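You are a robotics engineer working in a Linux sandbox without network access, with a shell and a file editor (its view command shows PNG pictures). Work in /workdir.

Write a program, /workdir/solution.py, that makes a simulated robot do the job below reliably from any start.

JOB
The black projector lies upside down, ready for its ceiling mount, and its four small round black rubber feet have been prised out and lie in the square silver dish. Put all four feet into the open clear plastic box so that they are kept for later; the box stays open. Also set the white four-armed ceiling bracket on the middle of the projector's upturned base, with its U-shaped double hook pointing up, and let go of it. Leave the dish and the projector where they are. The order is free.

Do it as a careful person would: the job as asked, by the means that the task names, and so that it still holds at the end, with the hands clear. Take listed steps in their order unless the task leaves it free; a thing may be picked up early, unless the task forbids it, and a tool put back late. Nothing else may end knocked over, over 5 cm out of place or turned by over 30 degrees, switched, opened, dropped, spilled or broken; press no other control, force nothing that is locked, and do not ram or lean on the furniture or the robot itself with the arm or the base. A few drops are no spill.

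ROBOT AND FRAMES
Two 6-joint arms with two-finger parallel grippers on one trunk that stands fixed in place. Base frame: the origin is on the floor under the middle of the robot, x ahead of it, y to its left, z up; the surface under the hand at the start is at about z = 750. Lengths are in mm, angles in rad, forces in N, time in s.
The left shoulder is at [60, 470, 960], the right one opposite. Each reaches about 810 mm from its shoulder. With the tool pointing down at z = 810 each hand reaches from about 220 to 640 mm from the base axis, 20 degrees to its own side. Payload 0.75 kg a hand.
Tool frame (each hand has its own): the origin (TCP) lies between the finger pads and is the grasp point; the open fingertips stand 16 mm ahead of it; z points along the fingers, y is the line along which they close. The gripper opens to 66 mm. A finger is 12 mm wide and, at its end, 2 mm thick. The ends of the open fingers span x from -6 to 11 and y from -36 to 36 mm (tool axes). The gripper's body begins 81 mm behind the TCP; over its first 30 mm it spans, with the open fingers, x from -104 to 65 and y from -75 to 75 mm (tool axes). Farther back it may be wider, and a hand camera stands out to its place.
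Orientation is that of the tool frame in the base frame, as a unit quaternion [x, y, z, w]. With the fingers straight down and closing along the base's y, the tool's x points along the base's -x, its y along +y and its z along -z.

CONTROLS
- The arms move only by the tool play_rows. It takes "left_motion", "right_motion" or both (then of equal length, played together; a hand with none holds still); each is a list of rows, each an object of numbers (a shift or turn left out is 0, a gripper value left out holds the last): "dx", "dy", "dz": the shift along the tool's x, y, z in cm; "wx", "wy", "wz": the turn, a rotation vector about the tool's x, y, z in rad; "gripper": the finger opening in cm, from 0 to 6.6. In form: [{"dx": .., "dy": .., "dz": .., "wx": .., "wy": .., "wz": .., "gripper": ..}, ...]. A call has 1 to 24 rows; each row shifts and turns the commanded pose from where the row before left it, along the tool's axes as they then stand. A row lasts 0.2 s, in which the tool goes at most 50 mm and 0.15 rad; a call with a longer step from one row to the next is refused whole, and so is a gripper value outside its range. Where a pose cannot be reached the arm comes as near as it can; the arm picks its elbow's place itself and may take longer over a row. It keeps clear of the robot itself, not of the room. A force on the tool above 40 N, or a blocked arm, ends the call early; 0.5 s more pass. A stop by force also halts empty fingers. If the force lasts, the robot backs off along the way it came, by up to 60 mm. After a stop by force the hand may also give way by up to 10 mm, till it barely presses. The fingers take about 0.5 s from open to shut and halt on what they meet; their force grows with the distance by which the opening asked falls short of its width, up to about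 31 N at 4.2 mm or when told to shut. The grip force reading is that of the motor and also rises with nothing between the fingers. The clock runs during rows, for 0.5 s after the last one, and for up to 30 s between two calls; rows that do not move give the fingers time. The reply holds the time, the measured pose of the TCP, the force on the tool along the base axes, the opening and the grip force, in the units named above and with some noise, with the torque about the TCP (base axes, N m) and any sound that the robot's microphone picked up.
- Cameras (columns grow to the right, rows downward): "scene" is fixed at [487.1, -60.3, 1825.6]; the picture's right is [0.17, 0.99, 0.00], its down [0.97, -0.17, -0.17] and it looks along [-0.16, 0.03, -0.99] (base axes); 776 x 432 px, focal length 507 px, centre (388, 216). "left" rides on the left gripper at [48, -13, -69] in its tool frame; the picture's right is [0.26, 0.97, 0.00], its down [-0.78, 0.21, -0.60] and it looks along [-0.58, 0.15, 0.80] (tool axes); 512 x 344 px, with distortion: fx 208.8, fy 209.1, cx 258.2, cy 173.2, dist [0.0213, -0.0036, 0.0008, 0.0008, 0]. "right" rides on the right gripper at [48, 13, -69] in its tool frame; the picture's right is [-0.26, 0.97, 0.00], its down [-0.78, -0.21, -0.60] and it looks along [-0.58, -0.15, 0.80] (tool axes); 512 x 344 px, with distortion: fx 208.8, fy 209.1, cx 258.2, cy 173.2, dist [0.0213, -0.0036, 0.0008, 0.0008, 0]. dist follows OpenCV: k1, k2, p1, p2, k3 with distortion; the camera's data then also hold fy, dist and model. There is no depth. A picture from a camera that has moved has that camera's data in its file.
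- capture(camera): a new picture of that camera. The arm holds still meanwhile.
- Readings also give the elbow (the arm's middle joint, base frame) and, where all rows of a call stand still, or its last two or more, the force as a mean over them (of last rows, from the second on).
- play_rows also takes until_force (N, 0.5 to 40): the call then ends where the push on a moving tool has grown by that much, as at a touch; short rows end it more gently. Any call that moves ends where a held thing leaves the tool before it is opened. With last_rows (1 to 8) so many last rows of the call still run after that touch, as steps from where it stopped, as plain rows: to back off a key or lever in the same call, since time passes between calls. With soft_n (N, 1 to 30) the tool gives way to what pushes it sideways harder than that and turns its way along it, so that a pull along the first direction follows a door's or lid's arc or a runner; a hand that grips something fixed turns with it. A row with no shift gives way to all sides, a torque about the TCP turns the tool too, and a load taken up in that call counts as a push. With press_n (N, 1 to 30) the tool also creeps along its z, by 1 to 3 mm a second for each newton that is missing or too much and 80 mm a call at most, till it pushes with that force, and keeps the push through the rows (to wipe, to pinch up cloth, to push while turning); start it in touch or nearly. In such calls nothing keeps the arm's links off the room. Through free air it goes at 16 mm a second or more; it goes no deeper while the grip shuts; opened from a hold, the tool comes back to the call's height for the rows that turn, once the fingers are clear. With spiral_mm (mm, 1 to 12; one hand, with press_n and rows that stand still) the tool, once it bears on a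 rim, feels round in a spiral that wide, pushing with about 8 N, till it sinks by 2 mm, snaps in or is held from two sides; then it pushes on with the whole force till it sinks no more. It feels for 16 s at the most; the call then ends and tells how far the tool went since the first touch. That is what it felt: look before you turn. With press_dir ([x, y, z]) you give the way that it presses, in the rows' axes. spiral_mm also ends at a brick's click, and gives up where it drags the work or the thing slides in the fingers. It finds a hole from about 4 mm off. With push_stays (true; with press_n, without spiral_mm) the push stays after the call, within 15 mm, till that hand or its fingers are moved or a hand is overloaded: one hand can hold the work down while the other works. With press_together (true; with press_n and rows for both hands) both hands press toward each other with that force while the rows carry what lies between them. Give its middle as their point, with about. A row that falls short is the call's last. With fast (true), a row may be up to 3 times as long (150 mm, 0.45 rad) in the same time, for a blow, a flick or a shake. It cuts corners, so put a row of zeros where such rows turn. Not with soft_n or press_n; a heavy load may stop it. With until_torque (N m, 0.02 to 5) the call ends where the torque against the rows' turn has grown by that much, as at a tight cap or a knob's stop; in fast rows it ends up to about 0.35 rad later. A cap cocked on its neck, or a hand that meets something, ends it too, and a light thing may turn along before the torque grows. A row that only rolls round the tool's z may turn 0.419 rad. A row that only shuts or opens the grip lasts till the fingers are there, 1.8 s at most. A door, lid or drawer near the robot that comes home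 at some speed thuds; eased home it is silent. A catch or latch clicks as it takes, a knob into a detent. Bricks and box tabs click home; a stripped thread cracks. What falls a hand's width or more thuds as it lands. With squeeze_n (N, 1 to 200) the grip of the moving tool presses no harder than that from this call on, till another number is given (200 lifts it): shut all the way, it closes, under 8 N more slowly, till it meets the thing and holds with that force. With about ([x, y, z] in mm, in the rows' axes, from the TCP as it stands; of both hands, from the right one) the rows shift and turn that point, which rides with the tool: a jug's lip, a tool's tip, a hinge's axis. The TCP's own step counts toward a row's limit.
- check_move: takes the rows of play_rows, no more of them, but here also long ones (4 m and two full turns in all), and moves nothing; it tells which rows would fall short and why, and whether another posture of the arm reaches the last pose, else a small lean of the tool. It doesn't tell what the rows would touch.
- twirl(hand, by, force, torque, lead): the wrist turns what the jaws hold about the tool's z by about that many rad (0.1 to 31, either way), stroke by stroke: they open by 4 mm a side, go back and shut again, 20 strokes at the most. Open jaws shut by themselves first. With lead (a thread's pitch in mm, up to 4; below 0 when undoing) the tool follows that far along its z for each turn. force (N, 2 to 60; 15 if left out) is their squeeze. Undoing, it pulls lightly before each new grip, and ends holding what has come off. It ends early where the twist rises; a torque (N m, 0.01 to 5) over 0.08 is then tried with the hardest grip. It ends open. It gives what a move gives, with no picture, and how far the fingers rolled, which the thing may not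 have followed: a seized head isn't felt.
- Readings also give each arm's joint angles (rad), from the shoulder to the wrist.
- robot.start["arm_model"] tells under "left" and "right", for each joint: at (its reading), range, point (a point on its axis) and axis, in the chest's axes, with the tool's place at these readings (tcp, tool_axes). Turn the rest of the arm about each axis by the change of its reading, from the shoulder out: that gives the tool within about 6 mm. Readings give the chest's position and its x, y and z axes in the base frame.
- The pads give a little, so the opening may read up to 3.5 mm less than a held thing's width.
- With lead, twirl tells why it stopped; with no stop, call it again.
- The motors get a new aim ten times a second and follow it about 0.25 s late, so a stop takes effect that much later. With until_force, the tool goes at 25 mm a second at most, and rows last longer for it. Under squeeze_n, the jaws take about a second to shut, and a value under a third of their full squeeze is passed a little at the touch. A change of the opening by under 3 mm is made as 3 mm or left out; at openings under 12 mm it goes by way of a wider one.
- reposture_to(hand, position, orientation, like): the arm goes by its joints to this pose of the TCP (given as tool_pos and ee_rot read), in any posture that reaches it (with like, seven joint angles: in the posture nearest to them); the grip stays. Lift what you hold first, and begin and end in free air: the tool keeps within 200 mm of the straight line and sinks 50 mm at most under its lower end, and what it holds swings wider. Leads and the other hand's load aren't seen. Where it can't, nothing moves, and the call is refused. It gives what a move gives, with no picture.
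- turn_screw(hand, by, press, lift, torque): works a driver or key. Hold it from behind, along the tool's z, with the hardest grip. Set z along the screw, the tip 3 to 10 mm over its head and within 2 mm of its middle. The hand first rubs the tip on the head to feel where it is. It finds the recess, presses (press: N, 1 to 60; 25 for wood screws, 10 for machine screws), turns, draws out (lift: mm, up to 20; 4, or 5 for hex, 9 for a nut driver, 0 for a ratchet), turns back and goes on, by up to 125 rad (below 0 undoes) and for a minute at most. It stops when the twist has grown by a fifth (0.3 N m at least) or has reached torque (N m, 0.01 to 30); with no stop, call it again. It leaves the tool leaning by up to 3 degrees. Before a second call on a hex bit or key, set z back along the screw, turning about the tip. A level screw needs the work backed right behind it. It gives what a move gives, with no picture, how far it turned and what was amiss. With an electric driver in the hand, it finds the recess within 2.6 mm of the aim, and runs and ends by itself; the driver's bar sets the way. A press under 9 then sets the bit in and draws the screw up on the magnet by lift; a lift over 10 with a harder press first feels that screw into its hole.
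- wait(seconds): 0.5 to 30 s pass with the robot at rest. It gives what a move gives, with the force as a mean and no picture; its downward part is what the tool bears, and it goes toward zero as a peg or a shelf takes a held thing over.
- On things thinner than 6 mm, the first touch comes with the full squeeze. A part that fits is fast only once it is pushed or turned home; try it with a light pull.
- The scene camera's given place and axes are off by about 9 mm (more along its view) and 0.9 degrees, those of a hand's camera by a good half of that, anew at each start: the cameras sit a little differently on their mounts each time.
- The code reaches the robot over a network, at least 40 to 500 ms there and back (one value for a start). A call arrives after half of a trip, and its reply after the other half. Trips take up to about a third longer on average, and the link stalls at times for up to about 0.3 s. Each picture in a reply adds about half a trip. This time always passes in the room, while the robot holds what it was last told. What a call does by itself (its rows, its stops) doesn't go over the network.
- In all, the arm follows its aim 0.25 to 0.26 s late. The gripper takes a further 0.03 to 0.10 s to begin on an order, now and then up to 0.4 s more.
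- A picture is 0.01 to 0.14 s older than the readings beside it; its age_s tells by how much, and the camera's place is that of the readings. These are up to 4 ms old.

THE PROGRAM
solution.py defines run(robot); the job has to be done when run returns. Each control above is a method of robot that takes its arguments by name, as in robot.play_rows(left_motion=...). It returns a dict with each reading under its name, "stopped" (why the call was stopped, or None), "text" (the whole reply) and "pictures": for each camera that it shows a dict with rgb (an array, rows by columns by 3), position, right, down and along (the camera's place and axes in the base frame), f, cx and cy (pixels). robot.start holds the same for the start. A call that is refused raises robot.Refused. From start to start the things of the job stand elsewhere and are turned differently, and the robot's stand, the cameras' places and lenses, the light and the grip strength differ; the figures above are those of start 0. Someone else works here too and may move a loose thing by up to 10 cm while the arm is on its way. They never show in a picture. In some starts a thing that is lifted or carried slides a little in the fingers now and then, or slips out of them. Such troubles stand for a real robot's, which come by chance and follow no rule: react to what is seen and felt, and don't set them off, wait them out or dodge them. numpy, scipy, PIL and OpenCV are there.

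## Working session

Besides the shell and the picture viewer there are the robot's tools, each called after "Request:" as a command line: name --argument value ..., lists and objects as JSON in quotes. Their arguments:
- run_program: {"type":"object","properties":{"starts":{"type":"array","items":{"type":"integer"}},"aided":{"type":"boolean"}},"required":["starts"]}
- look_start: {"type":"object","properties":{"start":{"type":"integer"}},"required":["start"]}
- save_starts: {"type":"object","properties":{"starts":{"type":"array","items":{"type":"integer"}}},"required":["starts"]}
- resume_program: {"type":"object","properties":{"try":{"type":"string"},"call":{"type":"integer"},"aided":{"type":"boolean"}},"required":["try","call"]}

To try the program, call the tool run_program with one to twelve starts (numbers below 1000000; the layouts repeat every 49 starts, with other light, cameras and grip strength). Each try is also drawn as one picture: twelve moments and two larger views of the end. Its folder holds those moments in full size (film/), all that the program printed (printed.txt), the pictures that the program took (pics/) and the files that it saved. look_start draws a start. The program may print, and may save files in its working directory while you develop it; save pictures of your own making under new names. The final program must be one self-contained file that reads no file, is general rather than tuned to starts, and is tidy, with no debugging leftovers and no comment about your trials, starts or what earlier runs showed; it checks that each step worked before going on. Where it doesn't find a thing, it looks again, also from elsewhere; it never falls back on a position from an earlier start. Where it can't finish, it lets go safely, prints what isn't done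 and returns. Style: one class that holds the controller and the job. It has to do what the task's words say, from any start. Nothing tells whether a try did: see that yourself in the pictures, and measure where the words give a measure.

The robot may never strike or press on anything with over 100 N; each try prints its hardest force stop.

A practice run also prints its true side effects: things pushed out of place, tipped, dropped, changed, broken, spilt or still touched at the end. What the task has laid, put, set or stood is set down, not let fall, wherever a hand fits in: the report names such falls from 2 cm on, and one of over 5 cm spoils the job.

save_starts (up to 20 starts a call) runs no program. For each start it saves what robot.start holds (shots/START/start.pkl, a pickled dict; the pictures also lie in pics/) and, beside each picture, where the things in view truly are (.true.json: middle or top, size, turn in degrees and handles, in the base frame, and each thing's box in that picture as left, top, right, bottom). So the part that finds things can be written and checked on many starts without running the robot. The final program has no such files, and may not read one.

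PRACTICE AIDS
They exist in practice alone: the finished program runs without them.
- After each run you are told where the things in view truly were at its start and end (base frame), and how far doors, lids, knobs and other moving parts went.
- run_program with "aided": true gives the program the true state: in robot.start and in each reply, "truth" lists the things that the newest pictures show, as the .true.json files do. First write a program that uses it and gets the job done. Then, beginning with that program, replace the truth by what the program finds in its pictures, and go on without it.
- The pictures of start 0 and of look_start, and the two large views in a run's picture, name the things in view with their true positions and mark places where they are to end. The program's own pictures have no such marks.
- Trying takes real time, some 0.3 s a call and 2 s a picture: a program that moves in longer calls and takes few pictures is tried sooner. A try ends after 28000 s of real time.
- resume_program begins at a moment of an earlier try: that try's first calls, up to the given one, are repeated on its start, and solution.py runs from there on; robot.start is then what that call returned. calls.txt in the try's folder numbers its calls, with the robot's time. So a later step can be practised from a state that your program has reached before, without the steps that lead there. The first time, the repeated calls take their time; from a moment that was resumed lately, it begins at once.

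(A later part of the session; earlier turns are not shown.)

View /tmp/m.png

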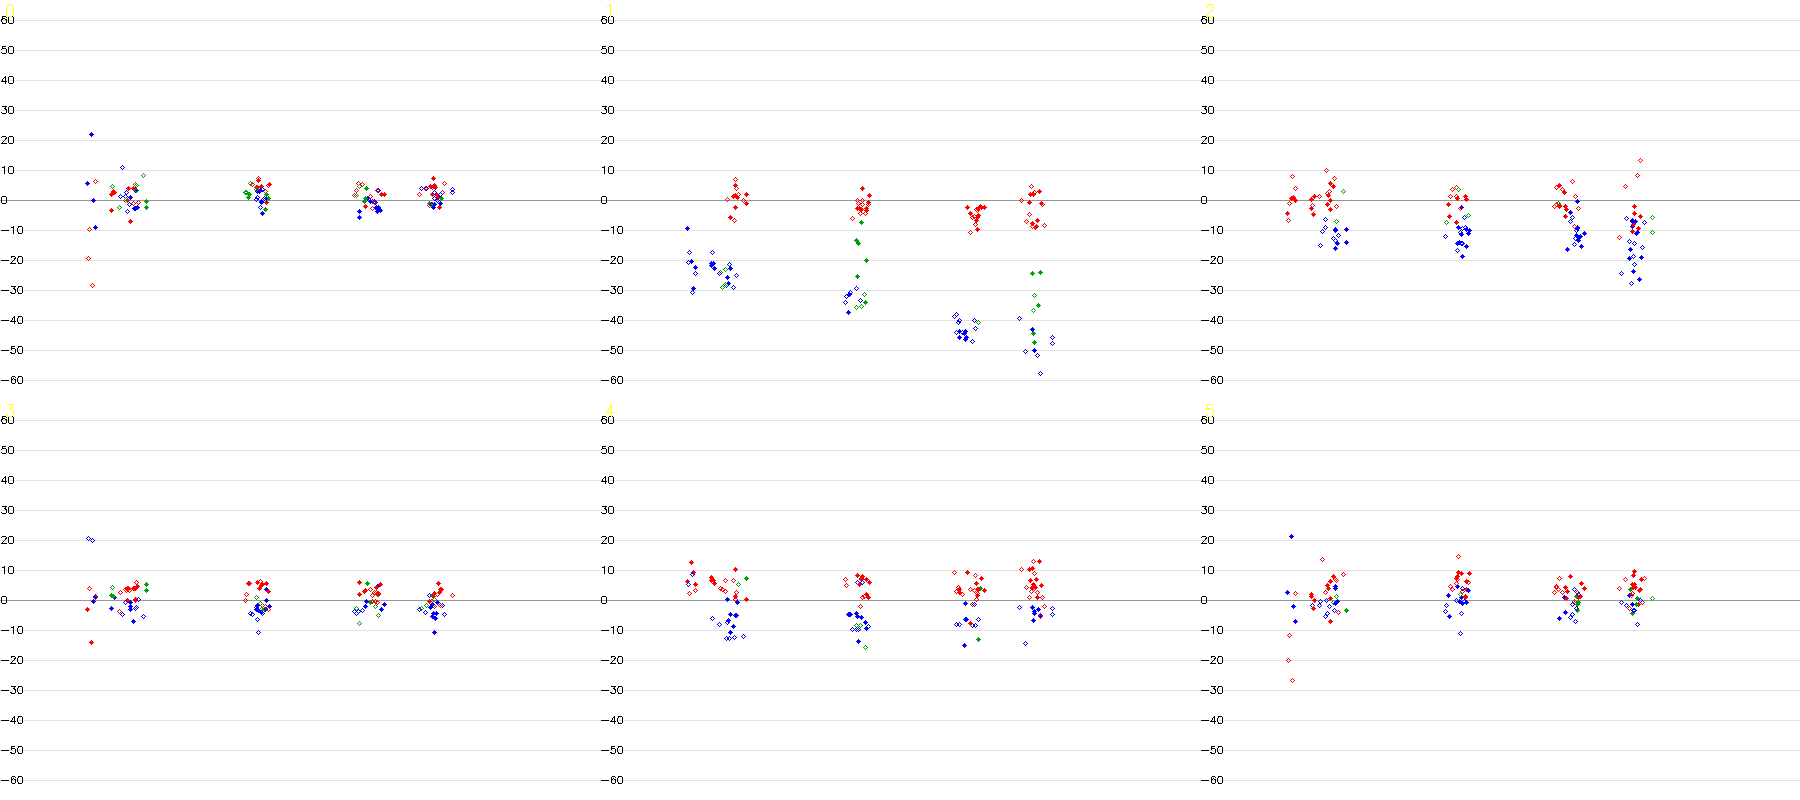

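```bash
cd /workdir && sed -n 1,430p src.py
```

```text
"""Puts four rubber feet into the clear box and sets the ceiling bracket on the upturned projector.

Lengths are in mm, poses are 4 x 4 matrices in the base frame, yaws and leans are in degrees.
"""
from types import SimpleNamespace

import cv2
import numpy as np
from scipy.ndimage import map_coordinates
from scipy.spatial.transform import Rotation

TABLE = 750.0
FEET = 4

# The arms. Joints: waist, shoulder, elbow, forearm roll, wrist bend, wrist roll.
SIDES = {"right": -1, "left": 1}
UPPER_ARM, FOREARM, HAND, CRANK = 305.8, 300.0, 199.7, 0.196
SAG = np.array([0, -0.012, 0, 0, 0, 0])
FRICTION = np.array([0.005, 0.018, 0.009, 0.008, 0.008, 0.008])
WIDE, NARROW = 66.0, 22.0
TIP = np.array([4.45, 0, 16.3])

# The things, each in a frame under its middle.
FLOORS = {"dish": 4.0, "box": 3.0}
BOX_SPOTS = ((15, 7), (-15, -7), (15, -7), (-15, 7))
ARM_ROOTS = np.array([[41.6, 40.0], [44.5, -39.6], [-41.6, -39.4], [-44.8, 40.0]])
ARM_HOLES = np.array([[113.0, 61.4], [129.8, -62.0], [-124.5, -65.4], [-130.0, 62.0]])
HOOK_GRIP, HOOK_YAW = (0, 0, 52), 113.8
SEAT = (0, 12, 116)
STICKERS = ((5, 83, 13, 13, 6.5), (92.5, 102, 13, 13, 6.5), (3, 50.5, 45, 13, 3), (-7, -73.5, 22, 15, 7.5))
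# Rounded blocks: x, y, length, width, corner radius, height.
BLOCKS = {"dish": ((0, 0, 90, 90, 13, 12),),
          "box": ((0, 0, 162, 90, 24, 61),),
          "bracket": ((0, 0, 142, 142, 71, 28), (0, 0, 50, 50, 25, 80)),
          "projector": ((4, 2, 308, 280, 30, 98), (2, 14, 270, 210, 20, 116), (82, -108, 96, 116, 8, 120))}


def frame(position=(0, 0, 0), turn=(0, 0, 0)):
    """Poses from positions and rotation vectors."""
    position, turn = np.broadcast_arrays(np.asarray(position, float), np.asarray(turn, float))
    pose = np.tile(np.eye(4), position.shape[:-1] + (1, 1))
    pose[..., :3, :3] = Rotation.from_rotvec(turn.reshape(-1, 3).copy()).as_matrix().reshape(turn.shape + (3,))
    pose[..., :3, 3] = position
    return pose


def level(position, yaw):
    return frame(position, np.multiply.outer(np.radians(yaw), [0, 0, 1]))


def raised(pose, height):
    return frame((0, 0, height)) @ pose


def change(start, end):
    """Shift and rotation vector from one pose to another, in the axes of the first."""
    step = np.linalg.inv(start) @ end
    return np.r_[step[:3, 3], Rotation.from_matrix(step[:3, :3]).as_rotvec()]


def apply(pose, points):
    moved = np.asarray(points, float) @ np.swapaxes(pose[..., :3, :3], -1, -2)
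    return moved + (pose[:3, 3] if pose.ndim == 2 else pose[..., None, :3, 3])


def yaw_of(pose):
    return np.degrees(np.arctan2(pose[1, 0] - pose[0, 1], pose[0, 0] + pose[1, 1]))


def wrap(angle, period=360):
    return (angle + period / 2) % period - period / 2


def unit(vectors):
    return vectors / (np.linalg.norm(vectors, axis=-1, keepdims=True) + 1e-9)


def combinations(*choices):
    return [axis.ravel() for axis in np.meshgrid(*choices, indexing="ij")]


DOWN = frame(turn=(0, np.pi, 0))


class ProjectorJob:
    """The arm controller, the picture reading and the job itself."""

    def __init__(self, robot):
        self.robot = robot
        self.reading = robot.start
        self.models = self.build_models()
        self.arms = [self.build_arm(name) for name in SIDES]
        self.things = {}
        self.scene = None
        self.feet_in_box = 0
        # A Kalman filter holds the joints' offsets, the scene camera's error and the things' places.
        self.errors = np.zeros((3, 6))
        joints = np.radians([1.3, 1.0, 1.3, 3.5, 2.2, 3.5])
        self.doubt = np.diag(np.r_[joints, joints, 7, 7, 14, np.radians([0.7] * 3), np.zeros(3 * len(BLOCKS))] ** 2)

    # ------------------------------------------------------------------ kinematics

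    def build_arm(self, name):
        side = SIDES[name]
        shoulder = np.add(self.reading["arm_model"][name]["point"][1], self.reading["chest position"])
        arm = SimpleNamespace(name=name, index=list(SIDES).index(name), side=side, shoulder=shoulder, mount_share=0.0,
                              lag=np.array([SAG - FRICTION, SAG + FRICTION]), parked=False)
        arm.command = self.joints(arm)
        camera = self.given_pose(self.reading["pictures"][name])
        arm.given_mount = arm.mount = np.linalg.inv(self.forward(arm, arm.command)) @ camera
        return arm

    def joints(self, arm):
        angles = np.delete(self.reading[arm.name + "_joint angles"], 2)
        return angles * [-arm.side, 1, 1, -arm.side, 1, -arm.side] + [0, CRANK, -CRANK, 0, 0, 0]

    def tool(self, arm):
        """Where the hand truly is, as far as the pictures have shown."""
        return self.forward(arm, self.joints(arm) + self.errors[arm.index])

    def opening(self, arm):
        return self.reading[arm.name + "_grip_width"]

    @staticmethod
    def forward(arm, joints):
        pose = frame(arm.shoulder)
        for angle, axis, length in zip(joints.T, (2, 1, 1, 2, 1, 2), (0, UPPER_ARM, FOREARM, 0, HAND, 0)):
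            pose = pose @ frame(turn=np.multiply.outer(angle, np.eye(3)[axis])) @ frame((0, 0, length))
        return pose

    @staticmethod
    def inverse(arm, poses):
        """Joint angles with the elbow up; the elbow comes out straight where a pose is too far."""
        x, y, z = (poses[..., :3, 3] - HAND * poses[..., :3, 2] - arm.shoulder).T
        square = x * x + y * y + z * z - UPPER_ARM ** 2 - FOREARM ** 2
        waist, elbow = np.arctan2(y, x), np.arccos(np.clip(square / (2 * UPPER_ARM * FOREARM), -1, 1))
        shoulder = np.arctan2(np.hypot(x, y), z) - np.arctan2(np.sin(elbow), UPPER_ARM / FOREARM + np.cos(elbow))
        undo = frame(turn=np.multiply.outer(shoulder + elbow, [0, -1, 0])) @ level((0, 0, 0), -np.degrees(waist))
        wrist = undo @ poses
        return np.stack([waist, shoulder, elbow, np.arctan2(wrist[..., 1, 2], wrist[..., 0, 2]),
                         np.arccos(np.clip(wrist[..., 2, 2], -1, 1)),
                         np.arctan2(wrist[..., 2, 1], -wrist[..., 2, 0])], -1)

    def strain(self, arm, poses):
        """0 for a pose that the arm takes with ease, more near its limits, infinite beyond them."""
        waist, _, elbow, forearm, bend, roll = self.inverse(arm, poses).T
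        room = np.array([(elbow - 0.46) / 0.3, (2.65 - elbow) / 0.2, (bend - 0.25) / 0.3, (2.1 - bend) / 0.2,
                         (2.4 - abs(forearm)) / 0.8, (2.8 - abs(roll)) / 0.8, (1.8 - abs(waist)) / 0.2])
        return self.shortfall(room).sum(0)

    @staticmethod
    def shortfall(room):
        return np.where(room < 0, np.inf, np.clip(1 - room, 0, 1) ** 2)

    @staticmethod
    def hand_pose(point, yaw, lean=0.0, toward=None, grip=TIP):
        """The pose that brings the tool's point `grip` to `point`, fingers down but leaning toward a heading."""
        heading = np.radians(yaw if toward is None else toward)
        axis = np.stack([np.sin(heading), -np.cos(heading), 0 * heading], -1)
        leaning = frame(point, axis * np.radians(lean)[..., None])
        return leaning @ level((0, 0, 0), yaw) @ DOWN @ frame(-np.asarray(grip))

    @staticmethod
    def heading(arm, point):
        return np.degrees(np.arctan2(point[1] - arm.shoulder[1], point[0] - arm.shoulder[0]))

    def path(self, arm, start, end, count=40):
        """Poses between two, with the wrist going round the shoulder and the hand keeping its lean."""
        ends = []
        for pose in (start, end):
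            wrist, yaw = apply(pose, (0, 0, -HAND)), yaw_of(pose @ DOWN)
            heading = self.heading(arm, wrist)
            ends.append([heading, np.hypot(*(wrist - arm.shoulder)[:2]), wrist[2] - arm.shoulder[2],
                         wrap(yaw - heading), *change(level(wrist, yaw), pose @ DOWN)[3:]])
        steps = np.linspace(*ends, count)
        return (level(arm.shoulder, steps[:, 0]) @ level(steps[:, [1, 1, 2]] * [1, 0, 1], steps[:, 3])
                @ frame(turn=steps[:, 4:]) @ DOWN @ frame((0, 0, HAND)))

    # ------------------------------------------------------------------ motion

    def play(self, arm, rows):
        """Plays rows. After a stop the command goes on from where the arm has got to."""
        arm.parked = False
        for first in range(0, len(rows), 24):
            self.reading = self.robot.play_rows(**{arm.name + "_motion": rows[first:first + 24]})
            if self.reading["stopped"] or any("out of reach" in key for key in self.reading):
                arm.command = self.joints(arm)
                return False
        return True

    def rows_along(self, arm, commands, speed):
        """Rows that lead evenly through a series of joint commands."""
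        poses = self.forward(arm, commands)
        steps = np.array([change(a, b) for a, b in zip(poses, poses[1:])])
        shares = np.maximum(np.linalg.norm(steps[:, :3], axis=1) / speed, np.linalg.norm(steps[:, 3:], axis=1) / 0.11)
        along = np.r_[0, np.cumsum(shares + 1e-6)]
        stops = np.linspace(0, along[-1], int(along[-1]) + 2)
        poses = self.forward(arm, np.stack([np.interp(stops, along, joint) for joint in commands.T], 1))
        return [dict(zip(("dx", "dy", "dz", "wx", "wy", "wz"), (change(a, b) / [10, 10, 10, 1, 1, 1]).tolist()))
                for a, b in zip(poses, poses[1:])]

    def move(self, arm, *goals, speed=36.0, opening=None, free=True):
        """Moves through the goals. Each joint is led by the lag that its friction causes, as learnt in free air."""
        poses = np.vstack([self.path(arm, a, b) for a, b in zip((self.tool(arm),) + goals, goals)])
        angles = np.unwrap(self.inverse(arm, poses), axis=0) - self.errors[arm.index]
        angles[:, 2] = np.maximum(angles[:, 2], 0.42)
        sense, commands = np.zeros(6), [arm.command]
        for before, after in zip(angles, angles[1:]):
            sense = np.clip(sense + (after - before) / 0.0015, -1, 1)
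            commands.append(after + arm.lag[0] * (1 - sense) / 2 + arm.lag[1] * (1 + sense) / 2)
        arm.command = angles[-1] + arm.lag.mean(0)
        rows = self.rows_along(arm, np.array(commands), speed) + [{"dx": 0.0}] * 2
        rows += self.rows_along(arm, np.array([commands[-1], arm.command]), 36.0)
        if opening is not None:
            rows[0]["gripper"] = opening / 10
        if not self.play(arm, rows):
            return False
        if free:
            short = np.clip(angles[-1] - self.joints(arm), -0.05, 0.05)
            used = arm.lag.mean(0) + sense * np.ptp(arm.lag, axis=0) / 2 + short
            half = np.clip(np.ptp(arm.lag, axis=0) / 2 + sense * short / 2, 0.3 * FRICTION, 2 * FRICTION)
            arm.lag = used + half * np.array([-1 - sense, 1 - sense])
        return True

    def settle(self, arm, goal, within):
        """Repeats a short move till the hand is at the goal; tells whether it got near."""
        for _ in range(4):
            if self.miss(arm, goal) < within:
                return True
            if not self.move(arm, goal, speed=15.0):
                return False
        return self.miss(arm, goal) < 3 * within

    def miss(self, arm, goal):
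        step = change(goal @ frame(TIP), self.tool(arm) @ frame(TIP))
        return np.linalg.norm(np.r_[goal[:3, :3] @ step[:3] * [1, 1, 0.4], 50 * step[3:]])

    def travel(self, arm, goal, opening=None):
        """Goes to the goal over whatever stands between."""
        start = self.tool(arm)
        fingertips = apply(self.path(arm, start, goal), [TIP])
        height = self.tallest_near(fingertips, 70) + 40
        over = [raised(pose, max(0, height - pose[2, 3])) for pose in (start, goal)]
        return self.move(arm, *over, goal, opening=opening)

    def lift(self, arm, height):
        return self.move(arm, raised(self.tool(arm), height), speed=20.0)

    def touch_down(self, arm, goal, slack):
        """Lowers the hand in small steps till it bears on something; tells whether that was at the goal's height."""
        for depth in np.arange(0, slack + 6, 3.0):
            if not self.move(arm, raised(goal, -depth), speed=10.0, free=False):
                return False
            above = self.tool(arm)[2, 3] - goal[2, 3]
            if depth > 0 and above + depth > 3.5:
                return above < slack
        return True

    def grip(self, arm, opening):
        self.play(arm, [{"gripper": opening / 10}, {"dx": 0.0}])
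        return self.opening(arm)

    def park(self, arm):
        if not arm.parked:
            rest = self.hand_pose(arm.shoulder + [200, 140 * arm.side, 90], 20 * arm.side)
            start = self.tool(arm)
            arm.parked = self.move(arm, raised(start, max(0, TABLE + 190 - start[2, 3])), rest)

    # ------------------------------------------------------------------ room to move

    def outside(self, name, block, points):
        """How far the points lie outside a block of a thing, seen from above."""
        x, y, length, width, radius, _ = block
        local = apply(np.linalg.inv(self.things[name]), points)[..., :2]
        over = np.abs(local - [x, y]) - [length / 2 - radius, width / 2 - radius]
        return np.linalg.norm(np.maximum(over, 0), axis=-1) + np.minimum(over.max(-1), 0) - radius

    def within(self, name, point):
        return self.outside(name, BLOCKS[name][0], point) < 0

    def gap(self, points, names):
        """The distance of the points from the named things."""
        return np.min([np.maximum(self.outside(name, block, points), points[..., 2] - self.things[name][2, 3] - block[5])
                       for name in names for block in BLOCKS[name]], 0)

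    def tallest_near(self, points, margin, names=tuple(BLOCKS)):
        return max([TABLE + 25] + [self.things[name][2, 3] + block[5] for name in names for block in BLOCKS[name]
                                   if name in self.things and self.outside(name, block, points).min() < margin])

    def crowding(self, poses, opening, names):
        """0 where the hand has room beside the named things, more as it nears them, infinite where it hits."""
        rings = [((-20, 20), opening / 2 + 28, -40), ((-8, 14), opening / 2 + 11, -5), ((65,), 35, -56),
                 ((-104, -70), 30, -81), ((-35, 35), 75, -81), ((65,), 35, -111), ((-35, 35), 75, -111),
                 ((-40, 40), 40, -160)]
        points = [(x, side * y, z) for xs, y, z in rings for x in xs for side in (-1, 0, 1)]
        return self.shortfall((self.gap(apply(poses, points), names).min(-1) - 3) / 20)

    def best_pose(self, arm, poses, cost, opening, names):
        """The cheapest pose that the arm can take without hitting the named things, or None."""
        cost = cost + self.strain(arm, poses) + self.crowding(poses, opening, names)
        return poses[cost.argmin()] if np.isfinite(cost.min()) else None

    # ------------------------------------------------------------------ pictures

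    @staticmethod
    def given_pose(picture):
        u, _, v = np.linalg.svd(np.array([picture["right"], picture["down"], picture["along"]], float).T)
        pose = frame(picture["position"])
        pose[:3, :3] = u @ v
        return pose

    def look(self, arm=None):
        """A new picture from a hand's camera, or from the scene camera."""
        camera = arm.name if arm else "scene"
        picture = self.robot.capture(camera=camera)["pictures"][camera]
        red, green, blue = cv2.split(cv2.GaussianBlur(np.asarray(picture["rgb"], np.float32), (0, 0), 0.6))
        view = SimpleNamespace(
            arm=arm, index=arm.index if arm else 2, given=self.given_pose(picture),
            focal=np.array([picture["f"], picture.get("fy", picture["f"])]), centre=(picture["cx"], picture["cy"]),
            dist=picture.get("dist", np.zeros(5)), light=np.maximum(red, blue), pale=green - 0.45 * red,
            redness=(red - green) / (red + 20), clear=np.ones(red.shape, np.uint8))
        if arm:
            view.joints = self.inverse(arm, view.given @ np.linalg.inv(arm.given_mount))
            if self.opening(arm) > 0.9 * WIDE and arm.mount_share < 0.9:
                self.find_mount(view)
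            self.hide_fingers(view)
        view.clear[cv2.dilate(np.uint8(blue > 1.3 * red + 25), np.ones((9, 9))) > 0] = 0
        view.pose = self.camera_pose(view, self.errors[view.index])
        return view

    def camera_pose(self, view, error):
        if view.arm:
            return self.forward(view.arm, view.joints + error) @ view.arm.mount
        return view.given @ frame(error[:3], error[3:])

    @staticmethod
    def project(view, points):
        local = (points - view.pose[:3, 3]) @ view.pose[:3, :3]
        x, y = (local[..., axis] / np.maximum(local[..., 2], 1.0) for axis in (0, 1))
        k1, k2, p1, p2 = view.dist[:4]
        r = np.minimum(x * x + y * y, 4)
        gain = 1 + k1 * r + k2 * r * r + np.clip(2 * p1 * y + 2 * p2 * x, -0.1, 0.1)
        return np.stack([x * gain + p2 * r, y * gain + p1 * r], -1) * view.focal + view.centre

    @staticmethod
    def sample(image, pixels, mode="nearest"):
        return map_coordinates(image, [pixels[..., 1], pixels[..., 0]], np.float32, order=1, mode=mode)

    @staticmethod
    def cast(view, points, height):
        """Where the camera's rays through the points meet a level plane."""
        eye = view.pose[:3, 3]
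        return eye + (points - eye) * (height - eye[2]) / (points - eye)[..., 2:]

    @staticmethod
    def ground(centre, half, step):
        x, y = step * np.mgrid[-half:half + 1, -half:half + 1]
        return np.stack([x, y, 0 * x], -1) + centre

    def overhead(self, view, image, ground):
        """The image laid onto a level grid of points, and where it is seen."""
        pixels = self.project(view, ground)
        return self.sample(image, pixels), self.sample(view.clear, pixels, "constant") > 0.99

    def edges_in(self, view, pose, points, tangents):
        """The pixels of edge points, and the outward direction at each."""
        pixels = self.project(view, apply(pose, points))
        return pixels, unit(self.project(view, apply(pose, points + 0.2 * tangents)) - pixels)[:, ::-1] * [-1, 1]

    def fit_edges(self, view, image, points, tangents, pose, spread, bloom=0.0):
        """Moves edges, bright inside, onto those of the image, as far as the covariance `spread` lets them."""
        def moved(by):
            return pose @ frame(by[:3], by[3:])

        shift, stiffness = np.zeros(6), np.linalg.inv(spread)
        for window in (10, 7, 5, 3, 2, 2) if view.arm else (4, 3, 2, 2):
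            pixels, across = self.edges_in(view, moved(shift), points, tangents)
            offsets = np.arange(-window, window + 0.01, 0.2)
            line = pixels[:, None] + offsets[:, None] * across[:, None]
            clear = self.sample(view.clear, line, "constant") > 0.99
            drop = (self.sample(image, line - across[:, None]) - self.sample(image, line + across[:, None])) * clear
            found = pixels + across * offsets[(drop * (1 - 0.4 * (offsets / window) ** 2)).argmax(1), None]
            seen = clear[:, len(offsets) // 2]
            strong = seen & (drop.max(1) > 7)
            for _ in range(3):
                now, *near = (self.project(view, apply(moved(shift + 1e-4 * e), points)) for e in np.eye(7, 6, -1))
                miss = ((found - now) * across).sum(1) - bloom
                slope = ((near - now) * across).sum(-1) * 1e4
                weighted = slope * strong / (miss ** 2 + (window / 3) ** 2) / 4
                shift += np.linalg.solve(weighted @ slope.T + stiffness, weighted @ miss - stiffness @ shift)
        fall = [self.sample(image, found - 1.5 * e) - self.sample(image, found + 1.5 * e) for e in np.eye(2)]
        matched = strong & (np.abs(miss) < 1.3) & ((unit(np.stack(fall, 1)) * across).sum(1) > 0.9)
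        return SimpleNamespace(pose=moved(shift), seen=seen.mean(), matched=matched.mean(),
                               noise=np.linalg.inv(weighted @ slope.T + 1e-3 * stiffness))

    def find_mount(self, view):
        """Finds how the camera sits on the hand from the outline of the open fingers."""
        arm, points, tangents = view.arm, [], []
        outline = (((-0.63, 0), (-0.358, 0.097, -1), np.linspace(2, 45, 16), 1),
                   ((9.46, 1), (0.19, 0.462, -1), np.linspace(14, 45, 12), -1),
                   ((9.53, 0), (0.358, 0, -1), (1.5, 3), -1),
                   ((TIP[0], 0), (1, 0, 0), np.linspace(-3, 3, 5), -1))
        for side in (-1, 1):
            for (x, y), way, stops, sense in outline:
                way = np.multiply(way, [1, side, 1])
                points += [[x, side * (self.opening(arm) / 2 + y), TIP[2]] + stop * way for stop in stops]
                tangents += [side * sense * way] * len(stops)
        view.pose = arm.given_mount
        eye = view.pose[:3, 3]
        points, tangents = np.array(points), np.array(tangents)
        across = self.edges_in(view, frame(), points, tangents)[1]
        shifts = np.mgrid[-16:17, -16:17, -16:17].reshape(3, -1).T
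        pixels = self.project(view, points + shifts[:, None])
        rise = self.sample(view.light, pixels + 2.5 * across) - self.sample(view.light, pixels - 2.5 * across)
        start = frame(eye + shifts[np.clip(rise, -20, 40).sum(1).argmax()])
        fit = self.fit_edges(view, -view.light, points - eye, tangents, start, np.diag([4.0] * 3 + [0.005] * 3) ** 2)
        if fit.matched > max(arm.mount_share, 0.55):
            arm.mount, arm.mount_share = frame(eye) @ np.linalg.inv(fit.pose) @ arm.given_mount, fit.matched

    def hide_fingers(self, view):
        view.pose = view.arm.mount
        inner = self.opening(view.arm) / 2
        cuts = [[(x, inner + y, TIP[2] - back) for x in (-0.7 - 0.36 * back, 9.6 + 0.2 * back) for y in (0, thick)]
                for back, thick in ((0, 2), (15, 8), (30, 15), (45, 23), (55, 45), (65, 60), (75, 60))]
        for side in (-1, 1):
            for near, far in zip(cuts, cuts[1:]):
                corners = self.project(view, np.multiply(near + far, [1, side, 1]))
                cv2.fillConvexPoly(view.clear, cv2.convexHull(np.int32(corners.round())), 0)
        view.clear = cv2.erode(view.clear, np.ones((7, 7)))
```

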